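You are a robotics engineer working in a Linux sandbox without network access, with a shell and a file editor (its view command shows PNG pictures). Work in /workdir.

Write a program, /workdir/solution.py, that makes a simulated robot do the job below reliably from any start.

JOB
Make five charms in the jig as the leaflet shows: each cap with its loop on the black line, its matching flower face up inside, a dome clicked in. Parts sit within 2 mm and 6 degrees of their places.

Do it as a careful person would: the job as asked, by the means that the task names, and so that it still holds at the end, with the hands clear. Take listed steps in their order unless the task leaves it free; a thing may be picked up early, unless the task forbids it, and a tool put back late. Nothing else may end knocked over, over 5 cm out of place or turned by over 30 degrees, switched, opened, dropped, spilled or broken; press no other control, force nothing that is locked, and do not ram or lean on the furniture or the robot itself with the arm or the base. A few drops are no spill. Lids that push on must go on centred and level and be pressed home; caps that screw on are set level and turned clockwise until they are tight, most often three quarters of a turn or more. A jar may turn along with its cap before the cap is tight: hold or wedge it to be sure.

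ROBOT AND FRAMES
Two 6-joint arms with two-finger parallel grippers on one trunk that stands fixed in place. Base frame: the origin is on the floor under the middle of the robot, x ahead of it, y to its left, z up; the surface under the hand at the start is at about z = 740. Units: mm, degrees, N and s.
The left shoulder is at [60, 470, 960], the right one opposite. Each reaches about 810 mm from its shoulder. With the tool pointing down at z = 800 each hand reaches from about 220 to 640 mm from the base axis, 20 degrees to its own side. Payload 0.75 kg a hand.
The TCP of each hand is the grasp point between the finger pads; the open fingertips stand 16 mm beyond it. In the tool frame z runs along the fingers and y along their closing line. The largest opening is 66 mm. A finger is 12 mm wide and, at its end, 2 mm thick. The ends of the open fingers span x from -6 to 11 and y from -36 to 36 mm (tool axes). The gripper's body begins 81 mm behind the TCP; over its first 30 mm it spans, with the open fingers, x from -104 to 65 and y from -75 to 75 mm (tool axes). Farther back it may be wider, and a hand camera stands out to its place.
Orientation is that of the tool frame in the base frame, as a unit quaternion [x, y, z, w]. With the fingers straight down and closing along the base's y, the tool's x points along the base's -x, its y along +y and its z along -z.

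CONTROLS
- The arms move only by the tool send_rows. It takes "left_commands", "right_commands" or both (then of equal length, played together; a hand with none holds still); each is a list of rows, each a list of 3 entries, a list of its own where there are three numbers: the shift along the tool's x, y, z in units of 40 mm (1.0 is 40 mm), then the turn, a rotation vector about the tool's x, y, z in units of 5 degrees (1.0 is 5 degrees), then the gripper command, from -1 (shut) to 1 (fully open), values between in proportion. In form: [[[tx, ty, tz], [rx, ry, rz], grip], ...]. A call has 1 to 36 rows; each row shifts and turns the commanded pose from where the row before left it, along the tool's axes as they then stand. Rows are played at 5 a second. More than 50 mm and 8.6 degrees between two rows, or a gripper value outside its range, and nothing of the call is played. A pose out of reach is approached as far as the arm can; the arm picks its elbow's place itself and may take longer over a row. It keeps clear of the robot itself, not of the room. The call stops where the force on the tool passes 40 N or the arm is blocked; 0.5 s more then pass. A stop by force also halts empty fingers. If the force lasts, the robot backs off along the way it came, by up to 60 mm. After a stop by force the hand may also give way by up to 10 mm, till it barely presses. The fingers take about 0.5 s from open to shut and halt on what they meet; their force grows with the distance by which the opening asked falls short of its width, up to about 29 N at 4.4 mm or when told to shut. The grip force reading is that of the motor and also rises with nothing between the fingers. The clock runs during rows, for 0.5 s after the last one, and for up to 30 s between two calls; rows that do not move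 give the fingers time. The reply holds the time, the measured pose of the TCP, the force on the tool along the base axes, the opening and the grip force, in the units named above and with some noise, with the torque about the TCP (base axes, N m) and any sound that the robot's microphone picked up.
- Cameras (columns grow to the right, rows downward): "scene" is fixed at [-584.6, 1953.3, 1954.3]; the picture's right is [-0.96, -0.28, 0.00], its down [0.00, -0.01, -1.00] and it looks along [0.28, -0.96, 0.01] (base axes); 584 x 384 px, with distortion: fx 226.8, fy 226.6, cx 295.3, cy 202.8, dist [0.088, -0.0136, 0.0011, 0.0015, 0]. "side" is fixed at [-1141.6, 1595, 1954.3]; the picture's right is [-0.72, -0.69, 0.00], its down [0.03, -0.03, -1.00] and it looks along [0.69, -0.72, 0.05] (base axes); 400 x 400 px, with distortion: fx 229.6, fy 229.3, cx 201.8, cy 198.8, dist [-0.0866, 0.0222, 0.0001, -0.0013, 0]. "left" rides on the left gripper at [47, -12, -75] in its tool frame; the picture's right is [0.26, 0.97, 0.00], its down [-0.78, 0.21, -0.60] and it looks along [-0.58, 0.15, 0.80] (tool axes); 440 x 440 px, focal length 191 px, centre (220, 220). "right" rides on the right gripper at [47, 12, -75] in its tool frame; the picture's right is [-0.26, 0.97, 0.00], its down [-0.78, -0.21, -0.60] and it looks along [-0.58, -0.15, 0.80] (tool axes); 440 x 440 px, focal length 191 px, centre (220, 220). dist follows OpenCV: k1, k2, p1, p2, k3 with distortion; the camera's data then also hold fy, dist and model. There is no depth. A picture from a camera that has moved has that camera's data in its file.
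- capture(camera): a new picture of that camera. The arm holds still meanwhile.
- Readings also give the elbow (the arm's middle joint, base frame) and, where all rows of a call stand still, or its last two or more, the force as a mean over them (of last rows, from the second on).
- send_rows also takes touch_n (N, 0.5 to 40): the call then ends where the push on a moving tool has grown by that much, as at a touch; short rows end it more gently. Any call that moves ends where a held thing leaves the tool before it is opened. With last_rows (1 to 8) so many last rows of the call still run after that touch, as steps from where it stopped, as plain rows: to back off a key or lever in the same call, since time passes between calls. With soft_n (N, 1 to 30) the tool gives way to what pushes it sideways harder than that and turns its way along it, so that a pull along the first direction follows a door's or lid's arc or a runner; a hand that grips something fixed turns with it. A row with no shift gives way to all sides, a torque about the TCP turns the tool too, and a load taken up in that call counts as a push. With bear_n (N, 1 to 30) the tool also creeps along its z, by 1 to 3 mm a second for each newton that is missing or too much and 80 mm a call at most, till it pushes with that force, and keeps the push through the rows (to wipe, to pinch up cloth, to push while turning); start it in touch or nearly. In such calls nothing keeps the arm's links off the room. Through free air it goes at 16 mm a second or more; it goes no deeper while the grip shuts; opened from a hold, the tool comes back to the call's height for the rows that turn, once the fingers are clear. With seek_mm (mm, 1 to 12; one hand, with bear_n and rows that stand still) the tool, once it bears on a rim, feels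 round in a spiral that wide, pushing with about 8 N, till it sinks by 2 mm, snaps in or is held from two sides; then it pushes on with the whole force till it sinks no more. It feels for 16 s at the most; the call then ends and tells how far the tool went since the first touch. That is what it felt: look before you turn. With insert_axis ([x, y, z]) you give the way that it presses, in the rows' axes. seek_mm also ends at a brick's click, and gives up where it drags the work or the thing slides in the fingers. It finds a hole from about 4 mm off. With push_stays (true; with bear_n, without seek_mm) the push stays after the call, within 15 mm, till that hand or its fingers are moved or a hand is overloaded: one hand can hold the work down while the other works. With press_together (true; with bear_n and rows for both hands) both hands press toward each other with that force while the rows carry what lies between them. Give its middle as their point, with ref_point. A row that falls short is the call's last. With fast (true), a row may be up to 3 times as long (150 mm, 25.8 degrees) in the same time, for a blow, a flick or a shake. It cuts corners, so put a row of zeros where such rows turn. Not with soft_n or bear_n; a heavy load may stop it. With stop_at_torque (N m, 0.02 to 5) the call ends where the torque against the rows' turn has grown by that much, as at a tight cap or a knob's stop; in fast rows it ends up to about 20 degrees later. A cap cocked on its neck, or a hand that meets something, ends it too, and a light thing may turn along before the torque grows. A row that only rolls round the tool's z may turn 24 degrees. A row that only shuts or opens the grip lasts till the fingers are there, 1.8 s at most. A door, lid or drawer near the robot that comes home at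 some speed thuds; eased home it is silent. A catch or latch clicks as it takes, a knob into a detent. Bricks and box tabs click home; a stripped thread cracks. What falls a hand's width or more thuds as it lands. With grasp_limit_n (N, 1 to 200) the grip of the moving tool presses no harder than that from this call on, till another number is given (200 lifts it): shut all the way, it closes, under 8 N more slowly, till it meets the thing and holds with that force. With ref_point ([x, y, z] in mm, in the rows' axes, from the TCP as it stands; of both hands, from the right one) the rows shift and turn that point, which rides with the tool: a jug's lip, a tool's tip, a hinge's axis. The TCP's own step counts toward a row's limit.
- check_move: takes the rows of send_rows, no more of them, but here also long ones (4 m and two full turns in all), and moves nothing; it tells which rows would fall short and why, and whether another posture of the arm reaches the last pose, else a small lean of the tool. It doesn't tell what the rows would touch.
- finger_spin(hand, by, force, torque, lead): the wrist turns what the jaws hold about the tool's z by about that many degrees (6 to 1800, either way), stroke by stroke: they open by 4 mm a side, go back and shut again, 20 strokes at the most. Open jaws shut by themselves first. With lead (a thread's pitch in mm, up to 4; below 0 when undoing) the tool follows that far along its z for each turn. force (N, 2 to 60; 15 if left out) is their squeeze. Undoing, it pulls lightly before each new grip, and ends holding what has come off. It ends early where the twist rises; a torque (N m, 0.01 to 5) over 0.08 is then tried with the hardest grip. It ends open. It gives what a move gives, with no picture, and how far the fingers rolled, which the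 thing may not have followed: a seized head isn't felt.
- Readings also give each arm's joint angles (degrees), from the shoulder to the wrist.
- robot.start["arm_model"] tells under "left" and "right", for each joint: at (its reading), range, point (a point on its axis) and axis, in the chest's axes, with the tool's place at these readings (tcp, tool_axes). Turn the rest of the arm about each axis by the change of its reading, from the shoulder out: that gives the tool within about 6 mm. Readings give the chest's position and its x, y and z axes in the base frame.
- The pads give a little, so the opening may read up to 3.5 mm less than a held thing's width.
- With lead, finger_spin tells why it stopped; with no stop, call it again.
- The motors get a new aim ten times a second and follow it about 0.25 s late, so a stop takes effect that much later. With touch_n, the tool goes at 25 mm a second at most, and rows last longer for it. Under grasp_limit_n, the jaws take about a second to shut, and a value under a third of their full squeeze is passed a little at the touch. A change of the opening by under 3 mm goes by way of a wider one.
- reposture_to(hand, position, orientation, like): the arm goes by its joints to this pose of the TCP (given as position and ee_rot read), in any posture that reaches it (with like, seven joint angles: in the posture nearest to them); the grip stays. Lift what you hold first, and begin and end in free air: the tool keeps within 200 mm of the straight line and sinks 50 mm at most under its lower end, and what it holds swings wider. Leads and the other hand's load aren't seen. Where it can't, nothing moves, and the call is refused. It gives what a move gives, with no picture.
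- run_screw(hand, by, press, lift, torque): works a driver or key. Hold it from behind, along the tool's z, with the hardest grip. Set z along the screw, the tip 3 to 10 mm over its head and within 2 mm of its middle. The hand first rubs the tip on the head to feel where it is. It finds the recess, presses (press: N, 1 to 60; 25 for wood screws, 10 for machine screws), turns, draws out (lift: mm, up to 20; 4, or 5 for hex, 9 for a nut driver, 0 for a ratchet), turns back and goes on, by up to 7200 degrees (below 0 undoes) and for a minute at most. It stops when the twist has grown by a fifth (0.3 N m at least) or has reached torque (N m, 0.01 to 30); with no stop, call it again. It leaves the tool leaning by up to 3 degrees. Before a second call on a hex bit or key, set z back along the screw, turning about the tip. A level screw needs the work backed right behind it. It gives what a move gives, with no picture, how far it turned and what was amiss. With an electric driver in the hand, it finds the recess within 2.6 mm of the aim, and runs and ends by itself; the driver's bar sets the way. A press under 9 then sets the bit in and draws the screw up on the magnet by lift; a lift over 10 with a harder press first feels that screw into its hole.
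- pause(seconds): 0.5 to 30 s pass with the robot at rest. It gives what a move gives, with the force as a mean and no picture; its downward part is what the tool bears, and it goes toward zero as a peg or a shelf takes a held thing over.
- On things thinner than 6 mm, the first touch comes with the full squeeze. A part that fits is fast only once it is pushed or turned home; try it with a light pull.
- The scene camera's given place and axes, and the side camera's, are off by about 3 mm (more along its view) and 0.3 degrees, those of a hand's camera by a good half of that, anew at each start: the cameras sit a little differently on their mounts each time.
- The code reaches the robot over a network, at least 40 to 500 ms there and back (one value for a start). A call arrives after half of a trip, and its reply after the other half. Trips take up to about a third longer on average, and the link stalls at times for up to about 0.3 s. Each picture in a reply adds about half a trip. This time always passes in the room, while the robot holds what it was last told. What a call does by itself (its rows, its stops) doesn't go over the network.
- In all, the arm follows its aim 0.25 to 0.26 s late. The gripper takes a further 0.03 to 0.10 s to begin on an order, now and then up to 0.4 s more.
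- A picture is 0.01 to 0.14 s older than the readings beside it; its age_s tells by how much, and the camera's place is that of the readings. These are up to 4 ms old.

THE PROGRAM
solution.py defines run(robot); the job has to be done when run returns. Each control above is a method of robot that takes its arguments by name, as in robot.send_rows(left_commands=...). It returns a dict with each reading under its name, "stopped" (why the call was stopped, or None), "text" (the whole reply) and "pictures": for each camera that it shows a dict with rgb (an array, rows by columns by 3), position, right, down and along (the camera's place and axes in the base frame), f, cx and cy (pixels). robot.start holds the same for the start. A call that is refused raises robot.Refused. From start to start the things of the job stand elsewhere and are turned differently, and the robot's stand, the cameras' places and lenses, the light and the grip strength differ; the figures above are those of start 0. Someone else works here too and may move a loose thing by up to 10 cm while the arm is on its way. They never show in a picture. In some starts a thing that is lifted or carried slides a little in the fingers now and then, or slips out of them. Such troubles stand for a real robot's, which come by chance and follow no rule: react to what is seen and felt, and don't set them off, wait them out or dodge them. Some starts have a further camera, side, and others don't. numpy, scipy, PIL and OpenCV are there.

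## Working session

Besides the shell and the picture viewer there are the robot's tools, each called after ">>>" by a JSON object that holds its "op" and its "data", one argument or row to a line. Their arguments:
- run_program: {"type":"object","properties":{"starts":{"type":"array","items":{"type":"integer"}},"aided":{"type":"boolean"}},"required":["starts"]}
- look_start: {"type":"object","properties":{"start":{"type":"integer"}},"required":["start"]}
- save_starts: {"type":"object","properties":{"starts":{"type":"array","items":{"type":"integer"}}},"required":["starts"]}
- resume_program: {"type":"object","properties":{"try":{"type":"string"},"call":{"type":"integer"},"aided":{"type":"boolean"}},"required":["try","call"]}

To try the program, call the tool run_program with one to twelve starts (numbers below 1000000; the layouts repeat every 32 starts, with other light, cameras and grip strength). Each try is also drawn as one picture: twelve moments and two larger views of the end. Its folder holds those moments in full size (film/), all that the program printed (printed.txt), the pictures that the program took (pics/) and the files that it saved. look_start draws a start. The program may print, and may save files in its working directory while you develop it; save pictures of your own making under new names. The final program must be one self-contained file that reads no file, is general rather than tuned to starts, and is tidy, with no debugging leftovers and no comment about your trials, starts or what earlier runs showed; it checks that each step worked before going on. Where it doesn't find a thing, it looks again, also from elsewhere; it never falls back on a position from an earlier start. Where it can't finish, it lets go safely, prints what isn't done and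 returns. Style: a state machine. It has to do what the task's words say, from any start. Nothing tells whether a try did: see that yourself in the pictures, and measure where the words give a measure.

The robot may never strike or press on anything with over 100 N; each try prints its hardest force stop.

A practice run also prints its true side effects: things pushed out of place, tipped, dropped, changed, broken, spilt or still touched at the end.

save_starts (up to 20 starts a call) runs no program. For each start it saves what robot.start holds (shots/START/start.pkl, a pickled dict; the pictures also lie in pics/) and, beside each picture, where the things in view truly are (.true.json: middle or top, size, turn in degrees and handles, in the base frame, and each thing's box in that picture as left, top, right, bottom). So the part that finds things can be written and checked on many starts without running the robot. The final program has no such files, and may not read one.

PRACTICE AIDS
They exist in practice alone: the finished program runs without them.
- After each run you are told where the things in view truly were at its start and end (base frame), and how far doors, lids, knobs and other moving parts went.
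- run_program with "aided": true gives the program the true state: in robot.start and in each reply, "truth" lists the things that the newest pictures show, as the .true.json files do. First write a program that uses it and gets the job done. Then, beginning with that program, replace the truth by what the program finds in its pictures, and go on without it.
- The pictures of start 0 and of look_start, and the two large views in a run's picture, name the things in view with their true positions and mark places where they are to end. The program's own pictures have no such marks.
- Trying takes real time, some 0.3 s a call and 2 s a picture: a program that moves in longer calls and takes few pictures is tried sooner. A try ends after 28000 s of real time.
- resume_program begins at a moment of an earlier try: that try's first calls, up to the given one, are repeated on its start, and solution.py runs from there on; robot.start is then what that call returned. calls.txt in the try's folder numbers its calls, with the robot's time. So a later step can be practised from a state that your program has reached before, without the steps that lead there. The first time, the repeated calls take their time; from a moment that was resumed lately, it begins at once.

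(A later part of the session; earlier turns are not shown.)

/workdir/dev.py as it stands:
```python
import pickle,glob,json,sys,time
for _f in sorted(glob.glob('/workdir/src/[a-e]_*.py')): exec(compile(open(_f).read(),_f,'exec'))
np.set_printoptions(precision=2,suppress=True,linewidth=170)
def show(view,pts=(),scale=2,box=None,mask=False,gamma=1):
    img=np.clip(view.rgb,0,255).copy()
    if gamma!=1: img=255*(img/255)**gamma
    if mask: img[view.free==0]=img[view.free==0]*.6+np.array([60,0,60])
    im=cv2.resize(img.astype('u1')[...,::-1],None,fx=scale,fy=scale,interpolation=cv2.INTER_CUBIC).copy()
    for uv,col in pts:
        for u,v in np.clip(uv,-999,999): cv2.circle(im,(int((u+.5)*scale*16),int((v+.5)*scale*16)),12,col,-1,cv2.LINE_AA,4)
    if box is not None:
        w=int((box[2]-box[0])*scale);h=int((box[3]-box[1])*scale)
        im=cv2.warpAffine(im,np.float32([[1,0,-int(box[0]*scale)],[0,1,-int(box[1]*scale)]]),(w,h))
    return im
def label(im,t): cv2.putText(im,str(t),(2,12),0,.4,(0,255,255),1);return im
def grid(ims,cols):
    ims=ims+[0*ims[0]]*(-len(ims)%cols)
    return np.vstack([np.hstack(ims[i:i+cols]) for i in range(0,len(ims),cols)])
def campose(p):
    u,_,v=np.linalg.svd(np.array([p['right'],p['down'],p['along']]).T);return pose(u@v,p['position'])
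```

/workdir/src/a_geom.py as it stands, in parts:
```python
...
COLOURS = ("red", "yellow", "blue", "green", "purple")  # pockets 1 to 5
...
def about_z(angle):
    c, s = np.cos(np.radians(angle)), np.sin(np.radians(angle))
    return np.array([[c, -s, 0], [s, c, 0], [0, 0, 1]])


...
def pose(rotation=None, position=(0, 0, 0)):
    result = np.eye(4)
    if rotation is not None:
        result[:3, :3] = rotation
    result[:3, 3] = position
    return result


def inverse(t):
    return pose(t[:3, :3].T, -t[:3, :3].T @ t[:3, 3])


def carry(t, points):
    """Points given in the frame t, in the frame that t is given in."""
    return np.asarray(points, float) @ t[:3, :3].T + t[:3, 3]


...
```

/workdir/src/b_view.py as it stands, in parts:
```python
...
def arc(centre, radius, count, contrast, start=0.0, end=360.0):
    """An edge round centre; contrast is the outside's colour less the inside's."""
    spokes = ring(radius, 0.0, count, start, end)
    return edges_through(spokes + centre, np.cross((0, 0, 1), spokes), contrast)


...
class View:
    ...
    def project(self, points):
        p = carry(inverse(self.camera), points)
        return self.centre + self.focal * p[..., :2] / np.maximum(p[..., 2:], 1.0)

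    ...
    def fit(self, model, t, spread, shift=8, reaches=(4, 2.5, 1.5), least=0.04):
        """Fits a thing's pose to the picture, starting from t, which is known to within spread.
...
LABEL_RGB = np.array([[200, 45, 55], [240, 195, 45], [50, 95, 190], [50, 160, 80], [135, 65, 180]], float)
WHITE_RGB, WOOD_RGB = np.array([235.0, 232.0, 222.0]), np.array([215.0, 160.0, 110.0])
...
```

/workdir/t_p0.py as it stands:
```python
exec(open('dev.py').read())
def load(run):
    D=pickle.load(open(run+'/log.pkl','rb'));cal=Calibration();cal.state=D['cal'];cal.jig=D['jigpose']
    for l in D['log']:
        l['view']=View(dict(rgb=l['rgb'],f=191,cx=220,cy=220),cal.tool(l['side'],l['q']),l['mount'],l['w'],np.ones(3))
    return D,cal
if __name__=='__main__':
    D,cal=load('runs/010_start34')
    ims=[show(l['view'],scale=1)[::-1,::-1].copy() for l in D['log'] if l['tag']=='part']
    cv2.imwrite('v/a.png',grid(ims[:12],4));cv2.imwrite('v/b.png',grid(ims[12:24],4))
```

View /workdir/v/a.png

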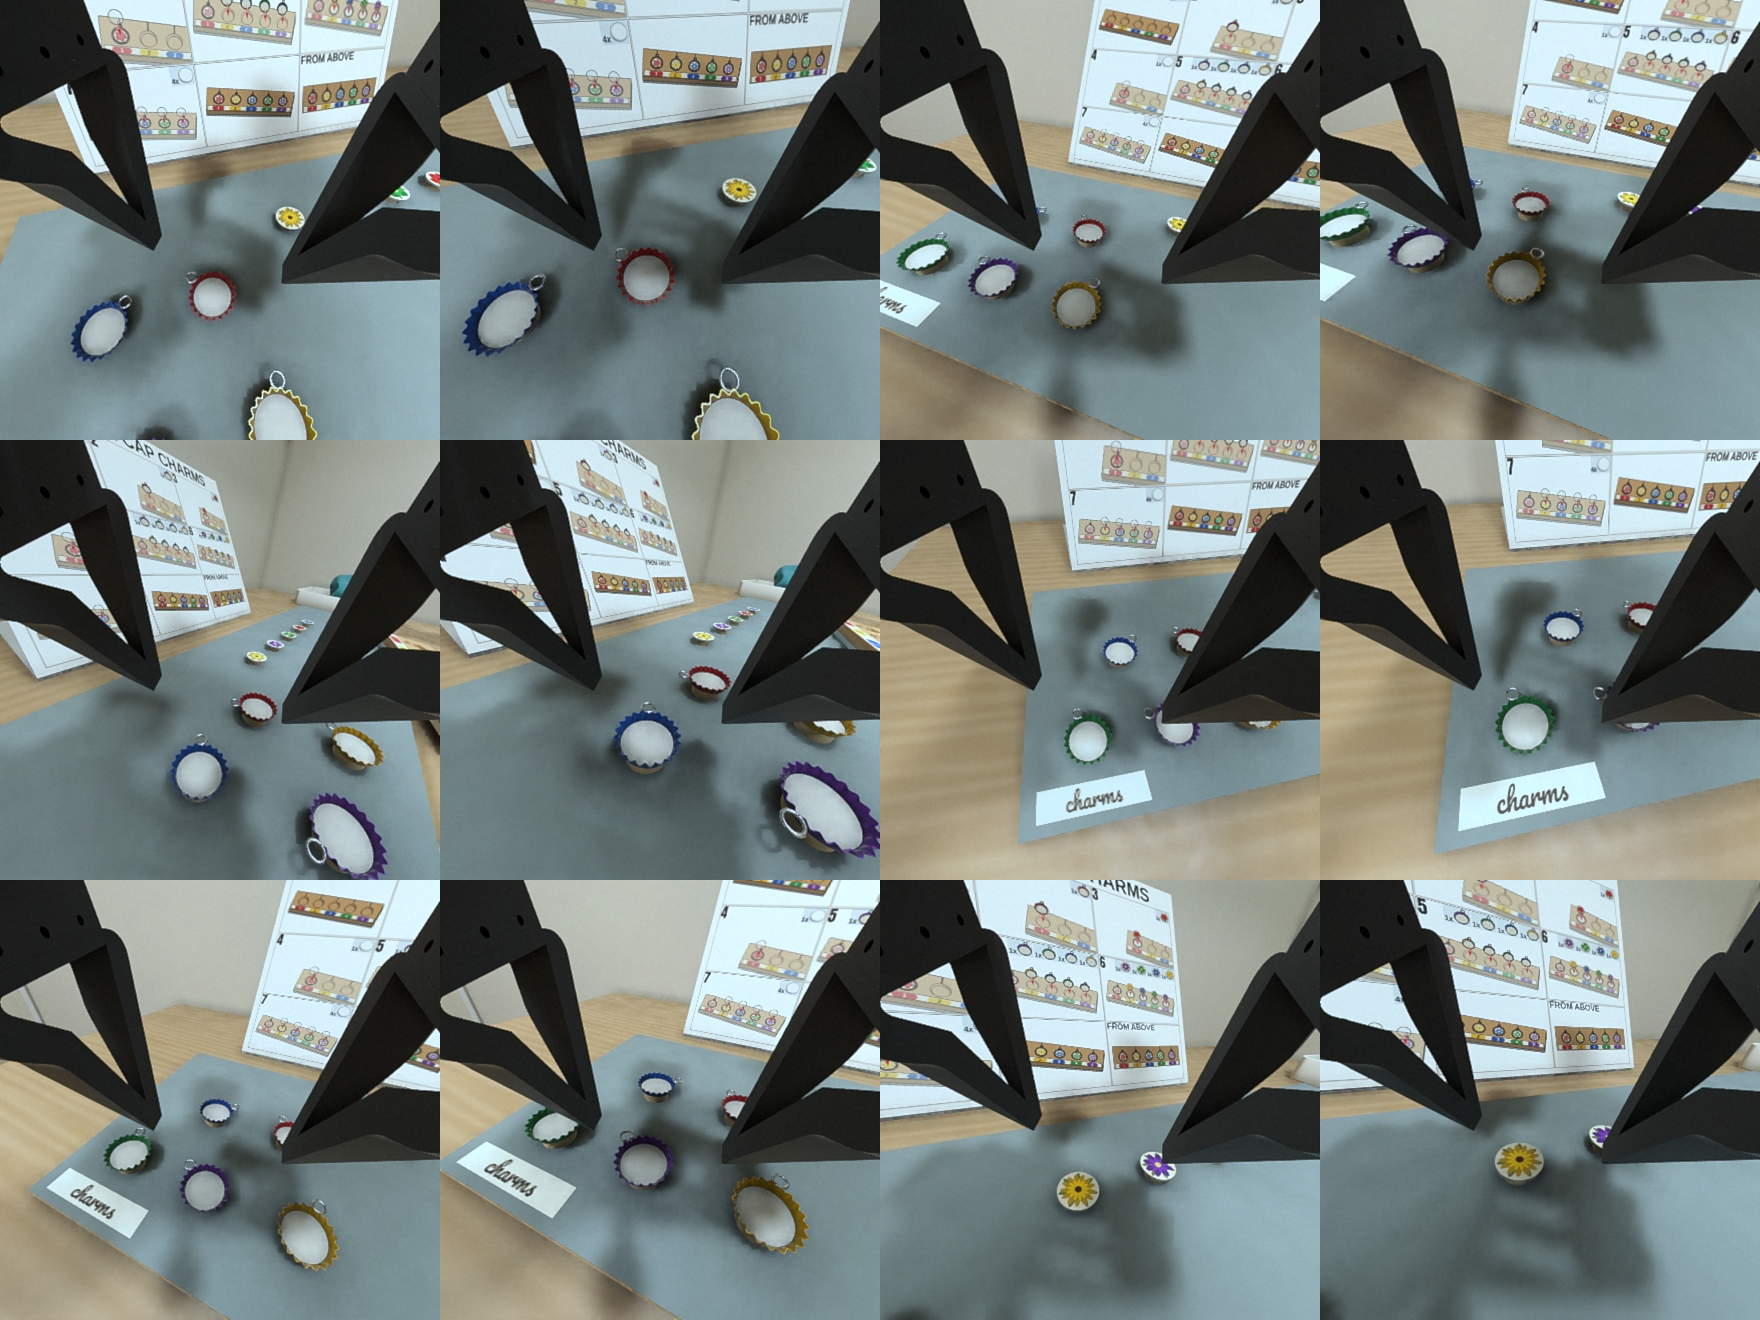

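View /workdir/v/b.png

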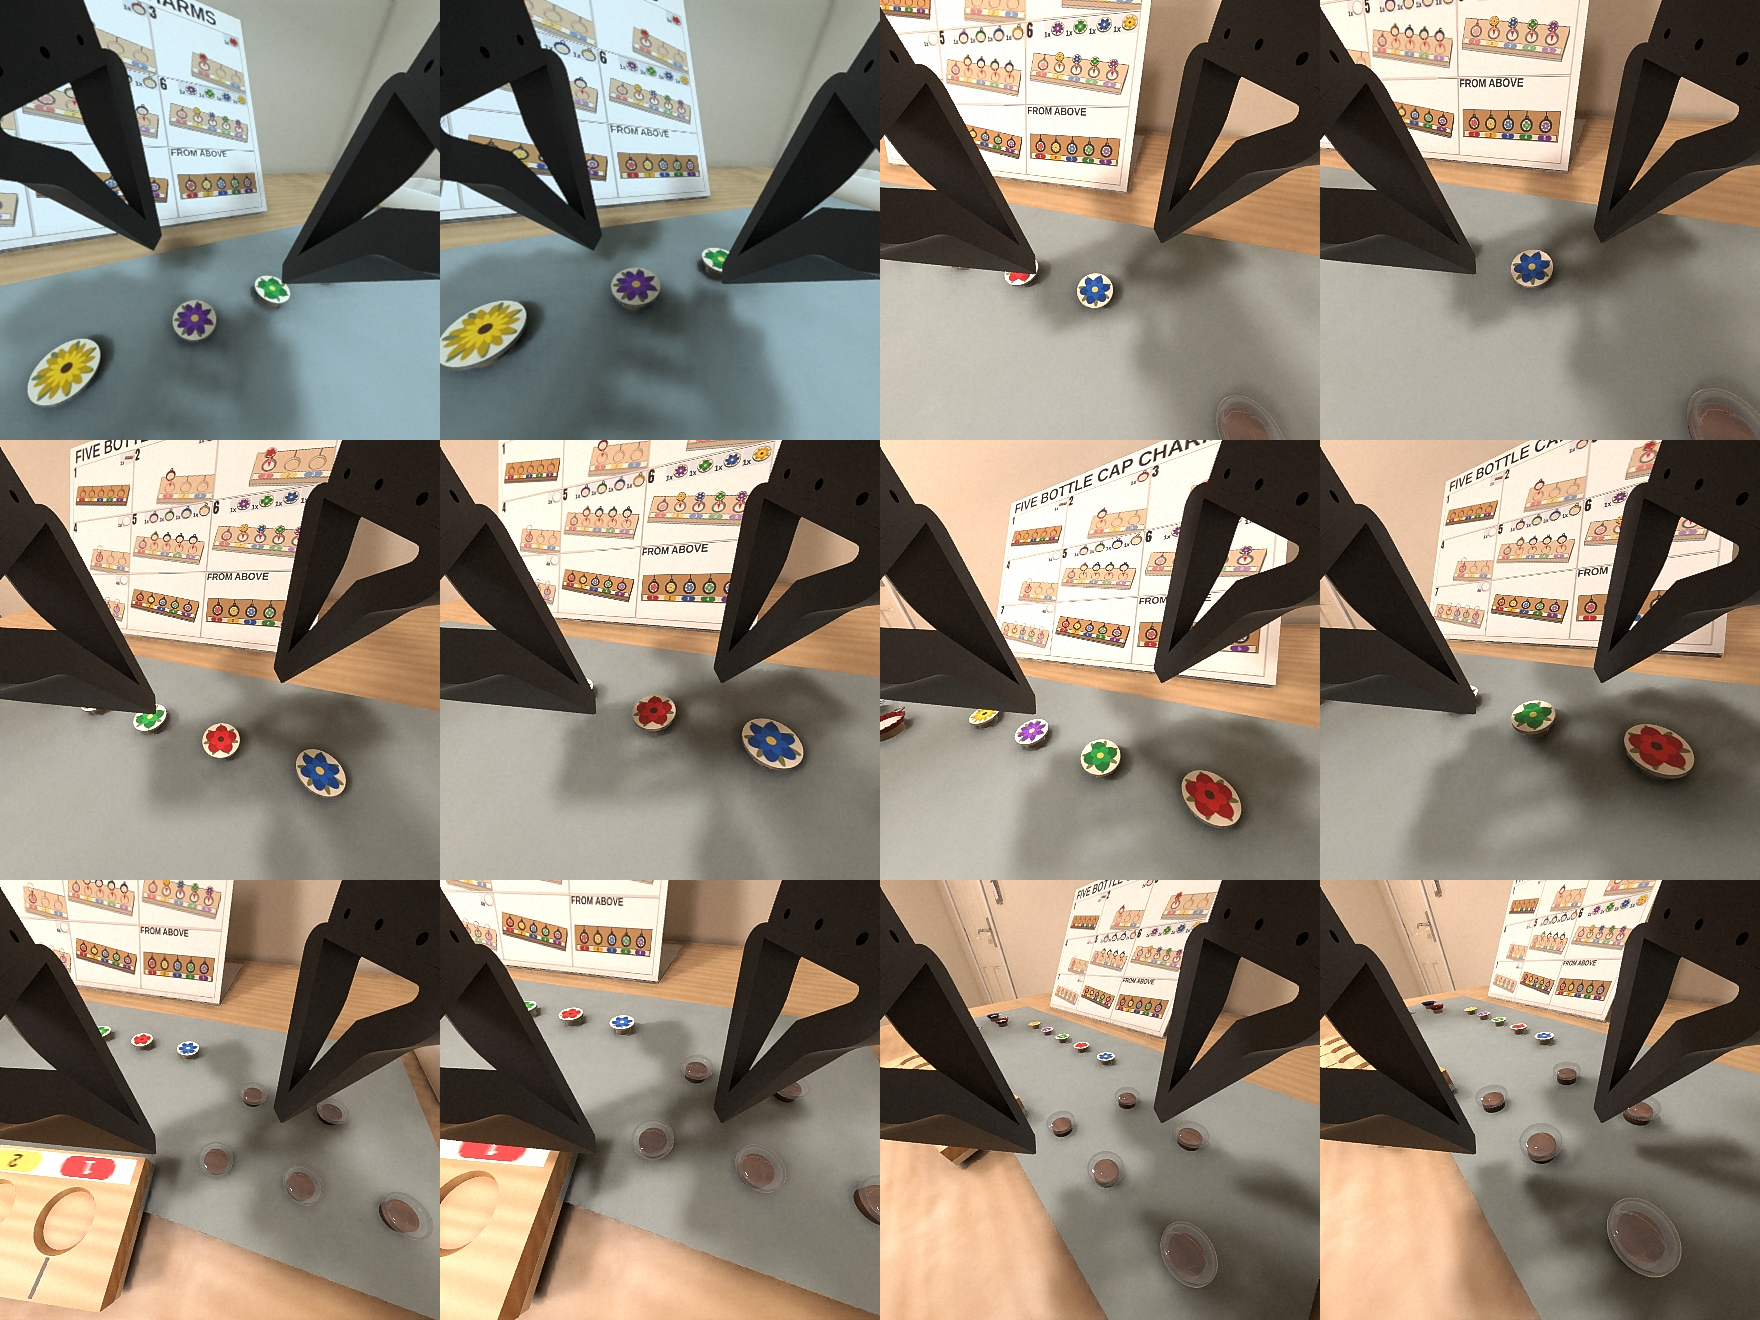

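```bash
cd /workdir && python3 - <<'E'
import json,glob
for f in sorted(glob.glob('shots/2/pics/*.true.json'))[:4]:
    d=json.load(open(f));print(f,type(d))
    for t in (d if isinstance(d,list) else d.get('things',d)): print(t)
E
cat runs/010_start34/printed.txt | tail -12; cat start0/pics/000_left.json
```

```text
shots/2/pics/000_left.true.json <class 'dict'>
{'name': 'charm jig', 'centre': [386.0, -42.0, 757.0], 'size': [280.0, 72.0, 22.0], 'yaw': 101.0, 'tilt': 6, 'foot_top_z': [740.0, 774.0], 'box': [41, 122, 209, 172]}
{'name': 'red charm cap', 'centre': [538.0, 182.0, 760.0], 'size': [32.0, 39.0, 6.0], 'yaw': -55.0, 'tilt': 0, 'foot_top_z': [757.0, 763.0], 'box': [218, 224, 230, 235]}
{'name': 'red flower disc', 'centre': [580.0, -85.0, 758.0], 'size': [25.0, 25.0, 2.0], 'yaw': 90.0, 'tilt': 0, 'foot_top_z': [757.0, 759.0]}
{'name': 'yellow charm cap', 'centre': [468.0, 164.0, 760.0], 'size': [32.0, 39.0, 6.0], 'yaw': -110.0, 'tilt': 0, 'foot_top_z': [757.0, 763.0], 'box': [220, 200, 233, 213]}
{'name': 'yellow flower disc', 'centre': [580.0, 95.0, 758.0], 'size': [25.0, 25.0, 2.0], 'yaw': 160.0, 'tilt': 0, 'foot_top_z': [757.0, 759.0], 'box': [183, 231, 193, 239]}
{'name': 'blue charm cap', 'centre': [537.0, 247.0, 760.0], 'size': [32.0, 39.0, 6.0], 'yaw': -140.0, 'tilt': 0, 'foot_top_z': [757.0, 763.0], 'box': [241, 228, 255, 238]}
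{'name': 'blue flower disc', 'centre': [580.0, -145.0, 758.0], 'size': [25.0, 25.0, 2.0], 'yaw': -130.0, 'tilt': 0, 'foot_top_z': [757.0, 759.0]}
{'name': 'green charm cap', 'centre': [468.0, 290.0, 760.0], 'size': [32.0, 39.0, 6.0], 'yaw': -75.0, 'tilt': 0, 'foot_top_z': [757.0, 763.0], 'box': [268, 210, 278, 222]}
{'name': 'green flower disc', 'centre': [580.0, -25.0, 758.0], 'size': [25.0, 25.0, 2.0], 'yaw': -60.0, 'tilt': 0, 'foot_top_z': [757.0, 759.0], 'box': [135, 223, 145, 232]}
{'name': 'purple charm cap', 'centre': [467.0, 230.0, 760.0], 'size': [32.0, 39.0, 6.0], 'yaw': -30.0, 'tilt': 0, 'foot_top_z': [757.0, 763.0], 'box': [244, 205, 257, 216]}
{'name': 'purple flower disc', 'centre': [580.0, 35.0, 758.0], 'size': [25.0, 25.0, 2.0], 'yaw': 10.0, 'tilt': 0, 'foot_top_z': [757.0, 759.0], 'box': [160, 228, 170, 235]}
{'name': 'charms project board', 'centre': [540.0, -25.0, 748.0], 'size': [720.0, 240.0, 17.0], 'yaw': -90.0, 'tilt': 0, 'foot_top_z': [740.0, 757.0], 'box': [0, 132, 281, 264]}
shots/2/pics/000_right.true.json <class 'dict'>
{'name': 'charm jig', 'centre': [386.0, -42.0, 757.0], 'size': [280.0, 72.0, 22.0], 'yaw': 101.0, 'tilt': 6, 'foot_top_z': [740.0, 774.0], 'box': [214, 59, 388, 173]}
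{'name': 'red charm cap', 'centre': [538.0, 182.0, 760.0], 'size': [32.0, 39.0, 6.0], 'yaw': -55.0, 'tilt': 0, 'foot_top_z': [757.0, 763.0]}
{'name': 'red flower disc', 'centre': [580.0, -85.0, 758.0], 'size': [25.0, 25.0, 2.0], 'yaw': 90.0, 'tilt': 0, 'foot_top_z': [757.0, 759.0], 'box': [268, 208, 279, 216]}
{'name': 'yellow charm cap', 'centre': [468.0, 164.0, 760.0], 'size': [32.0, 39.0, 6.0], 'yaw': -110.0, 'tilt': 0, 'foot_top_z': [757.0, 763.0], 'box': [399, 137, 421, 158]}
{'name': 'yellow flower disc', 'centre': [580.0, 95.0, 758.0], 'size': [25.0, 25.0, 2.0], 'yaw': 160.0, 'tilt': 0, 'foot_top_z': [757.0, 759.0]}
{'name': 'blue charm cap', 'centre': [537.0, 247.0, 760.0], 'size': [32.0, 39.0, 6.0], 'yaw': -140.0, 'tilt': 0, 'foot_top_z': [757.0, 763.0]}
{'name': 'blue flower disc', 'centre': [580.0, -145.0, 758.0], 'size': [25.0, 25.0, 2.0], 'yaw': -130.0, 'tilt': 0, 'foot_top_z': [757.0, 759.0], 'box': [244, 211, 254, 220]}
{'name': 'green charm cap', 'centre': [468.0, 290.0, 760.0], 'size': [32.0, 39.0, 6.0], 'yaw': -75.0, 'tilt': 0, 'foot_top_z': [757.0, 763.0]}
{'name': 'green flower disc', 'centre': [580.0, -25.0, 758.0], 'size': [25.0, 25.0, 2.0], 'yaw': -60.0, 'tilt': 0, 'foot_top_z': [757.0, 759.0]}
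{'name': 'purple charm cap', 'centre': [467.0, 230.0, 760.0], 'size': [32.0, 39.0, 6.0], 'yaw': -30.0, 'tilt': 0, 'foot_top_z': [757.0, 763.0]}
{'name': 'purple flower disc', 'centre': [580.0, 35.0, 758.0], 'size': [25.0, 25.0, 2.0], 'yaw': 10.0, 'tilt': 0, 'foot_top_z': [757.0, 759.0]}
{'name': 'charms project board', 'centre': [540.0, -25.0, 748.0], 'size': [720.0, 240.0, 17.0], 'yaw': -90.0, 'tilt': 0, 'foot_top_z': [740.0, 757.0], 'box': [134, 110, 440, 245]}
shots/2/pics/000_scene.true.json <class 'dict'>
{'name': 'charm jig', 'centre': [386.0, -42.0, 757.0], 'size': [280.0, 72.0, 22.0], 'yaw': 101.0, 'tilt': 6, 'foot_top_z': [740.0, 774.0], 'box': [275, 333, 295, 350]}
{'name': 'red charm cap', 'centre': [538.0, 182.0, 760.0], 'size': [32.0, 39.0, 6.0], 'yaw': -55.0, 'tilt': 0, 'foot_top_z': [757.0, 763.0]}
{'name': 'red flower disc', 'centre': [580.0, -85.0, 758.0], 'size': [25.0, 25.0, 2.0], 'yaw': 90.0, 'tilt': 0, 'foot_top_z': [757.0, 759.0]}
{'name': 'yellow charm cap', 'centre': [468.0, 164.0, 760.0], 'size': [32.0, 39.0, 6.0], 'yaw': -110.0, 'tilt': 0, 'foot_top_z': [757.0, 763.0]}
{'name': 'yellow flower disc', 'centre': [580.0, 95.0, 758.0], 'size': [25.0, 25.0, 2.0], 'yaw': 160.0, 'tilt': 0, 'foot_top_z': [757.0, 759.0]}
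{'name': 'blue charm cap', 'centre': [537.0, 247.0, 760.0], 'size': [32.0, 39.0, 6.0], 'yaw': -140.0, 'tilt': 0, 'foot_top_z': [757.0, 763.0]}
{'name': 'blue flower disc', 'centre': [580.0, -145.0, 758.0], 'size': [25.0, 25.0, 2.0], 'yaw': -130.0, 'tilt': 0, 'foot_top_z': [757.0, 759.0]}
{'name': 'green charm cap', 'centre': [468.0, 290.0, 760.0], 'size': [32.0, 39.0, 6.0], 'yaw': -75.0, 'tilt': 0, 'foot_top_z': [757.0, 763.0]}
{'name': 'green flower disc', 'centre': [580.0, -25.0, 758.0], 'size': [25.0, 25.0, 2.0], 'yaw': -60.0, 'tilt': 0, 'foot_top_z': [757.0, 759.0]}
{'name': 'purple charm cap', 'centre': [467.0, 230.0, 760.0], 'size': [32.0, 39.0, 6.0], 'yaw': -30.0, 'tilt': 0, 'foot_top_z': [757.0, 763.0]}
{'name': 'purple flower disc', 'centre': [580.0, 35.0, 758.0], 'size': [25.0, 25.0, 2.0], 'yaw': 10.0, 'tilt': 0, 'foot_top_z': [757.0, 759.0]}
{'name': 'charms project board', 'centre': [540.0, -25.0, 748.0], 'size': [720.0, 240.0, 17.0], 'yaw': -90.0, 'tilt': 0, 'foot_top_z': [740.0, 757.0], 'box': [235, 323, 301, 366]}
shots/2/pics/000_side.true.json <class 'dict'>
{'name': 'charm jig', 'centre': [386.0, -42.0, 757.0], 'size': [280.0, 72.0, 22.0], 'yaw': 101.0, 'tilt': 6, 'foot_top_z': [740.0, 774.0], 'box': [101, 305, 118, 327]}
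{'name': 'red charm cap', 'centre': [538.0, 182.0, 760.0], 'size': [32.0, 39.0, 6.0], 'yaw': -55.0, 'tilt': 0, 'foot_top_z': [757.0, 763.0]}
{'name': 'red flower disc', 'centre': [580.0, -85.0, 758.0], 'size': [25.0, 25.0, 2.0], 'yaw': 90.0, 'tilt': 0, 'foot_top_z': [757.0, 759.0]}
{'name': 'yellow charm cap', 'centre': [468.0, 164.0, 760.0], 'size': [32.0, 39.0, 6.0], 'yaw': -110.0, 'tilt': 0, 'foot_top_z': [757.0, 763.0]}
{'name': 'yellow flower disc', 'centre': [580.0, 95.0, 758.0], 'size': [25.0, 25.0, 2.0], 'yaw': 160.0, 'tilt': 0, 'foot_top_z': [757.0, 759.0]}
{'name': 'blue charm cap', 'centre': [537.0, 247.0, 760.0], 'size': [32.0, 39.0, 6.0], 'yaw': -140.0, 'tilt': 0, 'foot_top_z': [757.0, 763.0]}
{'name': 'blue flower disc', 'centre': [580.0, -145.0, 758.0], 'size': [25.0, 25.0, 2.0], 'yaw': -130.0, 'tilt': 0, 'foot_top_z': [757.0, 759.0]}
{'name': 'green charm cap', 'centre': [468.0, 290.0, 760.0], 'size': [32.0, 39.0, 6.0], 'yaw': -75.0, 'tilt': 0, 'foot_top_z': [757.0, 763.0]}
{'name': 'green flower disc', 'centre': [580.0, -25.0, 758.0], 'size': [25.0, 25.0, 2.0], 'yaw': -60.0, 'tilt': 0, 'foot_top_z': [757.0, 759.0]}
{'name': 'purple charm cap', 'centre': [467.0, 230.0, 760.0], 'size': [32.0, 39.0, 6.0], 'yaw': -30.0, 'tilt': 0, 'foot_top_z': [757.0, 763.0]}
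{'name': 'purple flower disc', 'centre': [580.0, 35.0, 758.0], 'size': [25.0, 25.0, 2.0], 'yaw': 10.0, 'tilt': 0, 'foot_top_z': [757.0, 759.0]}
{'name': 'charms project board', 'centre': [540.0, -25.0, 748.0], 'size': [720.0, 240.0, 17.0], 'yaw': -90.0, 'tilt': 0, 'foot_top_z': [740.0, 757.0], 'box': [68, 295, 107, 358]}
settle True [ 0.31 -0.08 -0.58] [ 0.31 -0.08 -0.58] 0.0
settle False [-2.38 -1.01  2.6 ] [-0.37 -1.24  0.79] 10.3
settle True [ 1.38 -1.1  -2.23] [-0.24 -0.29 -0.28] 1.1
settle True [0.33 0.53 2.47] [ 0.28  0.45 -0.34] 1.0
settle True [-0.2   0.35  2.73] [-0.33 -0.09 -0.24] 6.1
settle True [ 0.38 -0.08 -2.46] [-0.02  0.37  0.4 ] 6.1
{1: array([ 0.2 ,  0.28,  0.42,  0.42, -0.16, -0.08]), -1: array([-0.39, -1.14, -0.13,  0.36, -0.25, -0.48])}
[-0.05 -0.11  0.38 -1.78  1.77  1.37 -0.11  0.09  0.06 -0.64  0.05 -0.29 -0.22  0.31 -0.01  0.18 -0.01  2.44  0.55 -0.6  -4.7  -0.61 -0.89 -0.06 -0.1  -0.04  0.66 -0.03
 -0.31  0.22  0.3   0.02  0.01 -0.01  0.    0.    0.    0.    0.    0.  ] [[ -0.21  -0.97  -0.1  382.82]
 [  0.98  -0.21  -0.   -38.43]
 [ -0.02  -0.1    1.   768.14]
 [  0.     0.     0.     1.  ]]
{"position": [284.7, 112.1, 1108.1], "right": [-0.2562, 0.9664, 0.0209], "down": [0.7842, 0.1952, 0.589], "along": [0.5651, 0.1673, -0.8078], "f": 191.0, "cx": 220.0, "cy": 220.0, "age_s": 0.064}
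```

```bash
cd /workdir && cat > t_p1.py <<'E'
exec(open('t_p0.py').read().split("if __name__")[0])
CAPS={'red':(-2,207,-55),'yellow':(-72,189,-110),'blue':(-3,272,-140),'green':(-72,315,-75),'purple':(-73,255,-30)}
DISCS={'blue':(40,-120),'red':(40,-60),'green':(40,0),'purple':(40,60),'yellow':(40,120)}
DOMES=[(-75,-190),(-75,-252),(-75,-314),(-5,-205),(-5,-275)]
def crop(v,p,half=32,size=240,pts=(),gamma=1):
    c=v.project(np.array(p,float));d=carry(inverse(v.camera),p)[2];h=half*191/d
    return show(v,pts,size/2/h,(c[0]-h,c[1]-h,c[0]+h+1e-3,c[1]+h+1e-3),gamma=gamma)[:size,:size]
def fix(im,size=240): return cv2.resize(im,(size,size))
if __name__=='__main__':
    ims=[]
    for run in ('runs/010_start34','runs/010_start37','runs/010_start54'):
        D,cal=load(run);B=D['board'];P=[l for l in D['log'] if l['tag']=='part']
        spots=[(-2,207),(-72,189),(-3,272),(-72,315),(-73,255),(40,120),(40,60),(40,-120),(40,-60),(40,0),(-75,-190),(-75,-252),(-5,-205),(-5,-275)]
        for k,s in enumerate(spots):
            ims.append(fix(crop(P[2*k+1]['view'],np.r_[B[:2]+s,760],27))[::-1,::-1])
    cv2.imwrite('v/a.png',grid(ims,7))
E
python3 t_p1.py
```

```text
(no output)
```

View /workdir/v/a.png

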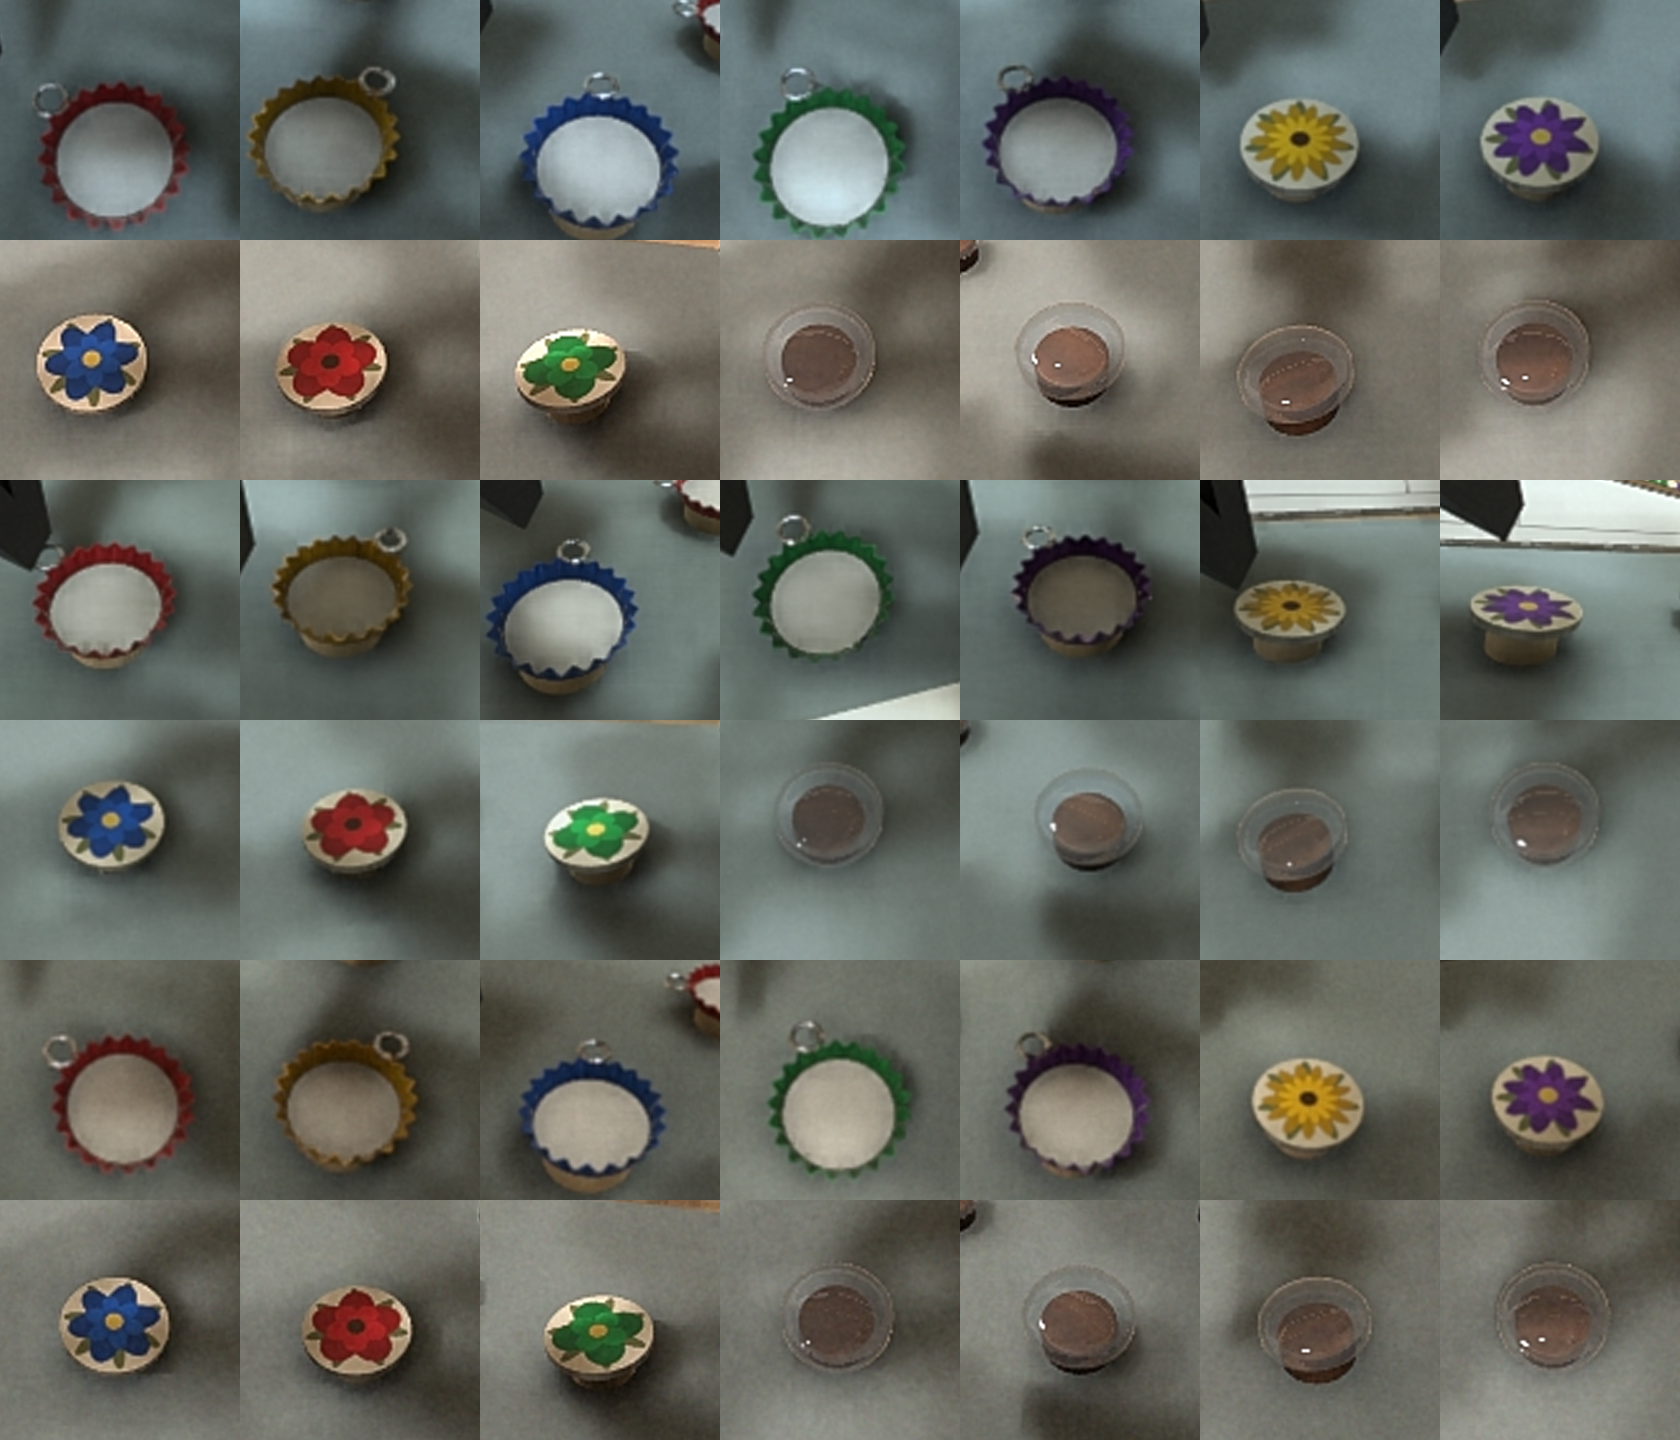

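```bash
cd /workdir && python3 - <<'E'
import pickle
s=pickle.load(open('shots/0/start.pkl','rb'))
print(s.keys());print(s['arm_model']['left'])
E
cat > t_p2.py <<'E'
exec(open('t_p1.py').read().split("if __name__")[0])
def floor_edges(c,r=12.3,z=1.0):
    e=arc((0,0,z),r,48,LABEL_RGB[c]-WHITE_RGB)
    def model(eye):
        at=e.points+(eye-e.points)*(6-z)/(eye[2]-z)
        return e[np.hypot(at[:,0],at[:,1])<13.6]
    return model
def ortho(v,T,z,half=26,res=.1):
    g=np.arange(-half,half,res)+res/2;X,Y=np.meshgrid(g,-g)
    uv=v.project(carry(T,np.stack([X,Y,0*X+z],-1))).astype('f4')
    return cv2.remap(v.rgb,uv,None,cv2.INTER_CUBIC)
OBS=[]
for run in ('runs/010_start34','runs/010_start37','runs/010_start54'):
    D,cal=load(run);B=D['board'];P=[l for l in D['log'] if l['tag']=='part']
    for c,name in enumerate(COLOURS):
        dx,dy,yaw=CAPS[name]
        T=pose(about_z(yaw),np.r_[B[:2]+(dx,dy),757]);res=[]
        for l in P[2*c:2*c+2]:
            v=l['view'];f=v.fit(floor_edges(c),T,[8,8,8,.7,.7,.01],shift=14,reaches=(4,3,2,1.5));res.append(f);OBS.append((run,c,v,f))
        print(run[-2:],name,[(round(f.support,2),f.count,f.pose[:3,3]-T[:3,3]) for f in res])
if __name__=='__main__':
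    cv2.imwrite('v/a.png',grid([np.clip(ortho(v,f.pose,6,res=.2)*1.4,0,255).astype('u1')[...,::-1] for _,c,v,f in OBS],6))
E
python3 t_p2.py
```

```text
dict_keys(['stopped', 'text', 'time', 'left_position', 'left_ee_rot', 'left_ft_force', 'left_ft_torque', 'left_width', 'left_grasp_force', 'left_joint angles', 'left_elbow', 'right_position', 'right_ee_rot', 'right_ft_force', 'right_ft_torque', 'right_width', 'right_grasp_force', 'right_joint angles', 'right_elbow', 'chest position', 'chest axes', 'pictures', 'arm_model'])
{'at': [51.81, 16.46, 0.0, 73.35, 0.01, 91.45, 51.72], 'range': [[-175.0, 175.0], [-104.0, 70.0], [0.0, 0.0], [2.0, 178.0], [-175.0, 175.0], [-105.0, 126.0], [-175.0, 175.0]], 'point': [[60.0, 470.0, -48.0], [60.0, 470.0, 0.0], [60.0, 470.0, 0.0], [147.9, 358.3, 270.8], [271.5, 201.1, 271.5], [333.4, 122.5, 271.8], [331.9, 124.3, 167.1]], 'axis': [[0.0, 0.0, -1.0], [0.7859, 0.6183, 0.0], [0.0, 0.0, 0.0], [0.7859, 0.6183, 0.0], [-0.6183, 0.7859, -0.0033], [0.7859, 0.6183, -0.0002], [0.0138, -0.0173, 0.9998]], 'slides': [False, False, False, False, False, False, False], 'tcp': [330.7, 126.0, 72.1], 'tool_axes': [[-0.9999, 0.0007, 0.013], [0.0009, 0.9999, 0.0173], [-0.013, 0.0173, -0.9998]]}Traceback (most recent call last):
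  File "/workdir/t_p2.py", line 1, in <module>
    exec(open('t_p1.py').read().split("if __name__")[0])
    ~~~~^^^^^^^^^^^^^^^^^^^^^^^^^^^^^^^^^^^^^^^^^^^^^^^^
  File "<string>", line 1
    exec(open('t_p0.py').read().split("
                                      ^
SyntaxError: unterminated string literal (detected at line 1)
```

```bash
cd /workdir && sed -i 's/\.split("if __name__")\[0\]/.split("\\nif __"+"name__")[0]/' t_p1.py t_p2.py && python3 t_p2.py
```

```text
34 red [(1.0, 48, array([-8.97,  3.17,  5.3 ])), (1.0, 48, array([-8.64,  2.87,  3.46]))]
34 yellow [(1.0, 35, array([-9.09,  4.42,  3.7 ])), (1.0, 32, array([-8.65,  4.65,  2.36]))]
34 blue [(1.0, 33, array([-8.53,  9.38,  3.71])), (1.0, 31, array([-8.32,  9.17,  2.81]))]
34 green [(1.0, 48, array([-9.65,  3.25,  4.64])), (1.0, 48, array([-9.89,  3.1 ,  3.31]))]
34 purple [(1.0, 36, array([-8.73,  0.08,  3.91])), (1.0, 33, array([-8.43,  0.49,  2.81]))]
37 red [(1.0, 34, array([-0.41,  2.65,  2.  ])), (1.0, 31, array([0.09, 2.79, 0.4 ]))]
37 yellow [(1.0, 31, array([0.72, 4.18, 2.  ])), (1.0, 29, array([0.67, 4.14, 0.9 ]))]
37 blue [(1.0, 32, array([1.68, 8.59, 1.19])), (1.0, 30, array([1.97, 8.14, 0.21]))]
37 green [(1.0, 48, array([0.64, 2.66, 2.83])), (1.0, 38, array([0.83, 2.78, 1.51]))]
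37 purple [(1.0, 32, array([ 1.27, -0.38,  2.89])), (1.0, 29, array([ 1.62, -0.32,  1.38]))]
54 red [(1.0, 48, array([-5.48,  0.42,  1.52])), (1.0, 48, array([-5.39,  0.39, -0.27]))]
54 yellow [(1.0, 35, array([-6.15,  1.29,  0.38])), (1.0, 31, array([-6.24,  1.28, -0.48]))]
54 blue [(1.0, 31, array([-5.14,  7.87, -0.25])), (1.0, 29, array([-5.01,  7.31, -1.84]))]
54 green [(1.0, 48, array([-6.3 ,  0.97,  1.04])), (1.0, 48, array([-6.56,  0.84, -0.33]))]
54 purple [(1.0, 37, array([-5.96, -2.7 ,  1.07])), (1.0, 33, array([-5.86, -2.64, -0.63]))]
```

```bash
cd /workdir && sed -i 's/r=12.3,z=1.0/r=12.9,z=1.0/; s/T=pose(about_z(yaw),np.r_\[B\[:2\]+(dx,dy),757\])/T=pose(about_z(yaw),np.r_[B[:2]+(dx,dy),757])@pose(None,(0,-3.5,0))/' t_p2.py && python3 t_p2.py
```

```text
34 red [(1.0, 40, array([-4.54,  4.88, -0.87])), (1.0, 36, array([-4.05,  4.66, -1.43]))]
34 yellow [(1.0, 30, array([-3.43,  4.22, -1.58])), (1.0, 28, array([-2.83,  4.58, -1.81]))]
34 blue [(1.0, 29, array([-4.52,  4.35, -1.33])), (1.0, 27, array([-4.34,  4.07, -0.95]))]
34 green [(1.0, 41, array([-4.73,  4.24, -1.54])), (1.0, 37, array([-4.86,  4.1 , -1.66]))]
34 purple [(1.0, 31, array([-4.53,  4.28, -1.69])), (1.0, 29, array([-4.13,  4.76, -1.57]))]
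37 red [(1.0, 30, array([ 5.15,  4.26, -3.19])), (1.0, 28, array([ 5.93,  4.41, -3.8 ]))]
37 yellow [(1.0, 29, array([ 6.87,  4.11, -2.97])), (1.0, 27, array([ 6.8 ,  4.03, -2.8 ]))]
37 blue [(1.0, 28, array([ 6.29,  3.69, -3.85])), (1.0, 27, array([ 6.43,  3.38, -3.43]))]
37 green [(1.0, 34, array([ 5.9 ,  3.76, -2.94])), (1.0, 32, array([ 6.44,  3.94, -3.45]))]
37 purple [(1.0, 28, array([ 5.91,  3.96, -2.26])), (1.0, 27, array([ 6.62,  4.16, -2.89]))]
54 red [(1.0, 38, array([-0.9 ,  1.83, -4.91])), (1.0, 35, array([-0.67,  1.75, -5.58]))]
54 yellow [(1.0, 31, array([-0.31,  0.76, -5.1 ])), (1.0, 29, array([-0.4 ,  0.71, -4.54]))]
54 blue [(1.0, 28, array([-0.87,  2.47, -5.3 ])), (1.0, 27, array([-0.81,  1.91, -5.59]))]
54 green [(1.0, 38, array([-1.21,  1.61, -5.18])), (1.0, 36, array([-1.48,  1.47, -5.31]))]
54 purple [(1.0, 31, array([-1.83,  1.17, -4.4 ])), (1.0, 29, array([-1.67,  1.29, -4.96]))]
```

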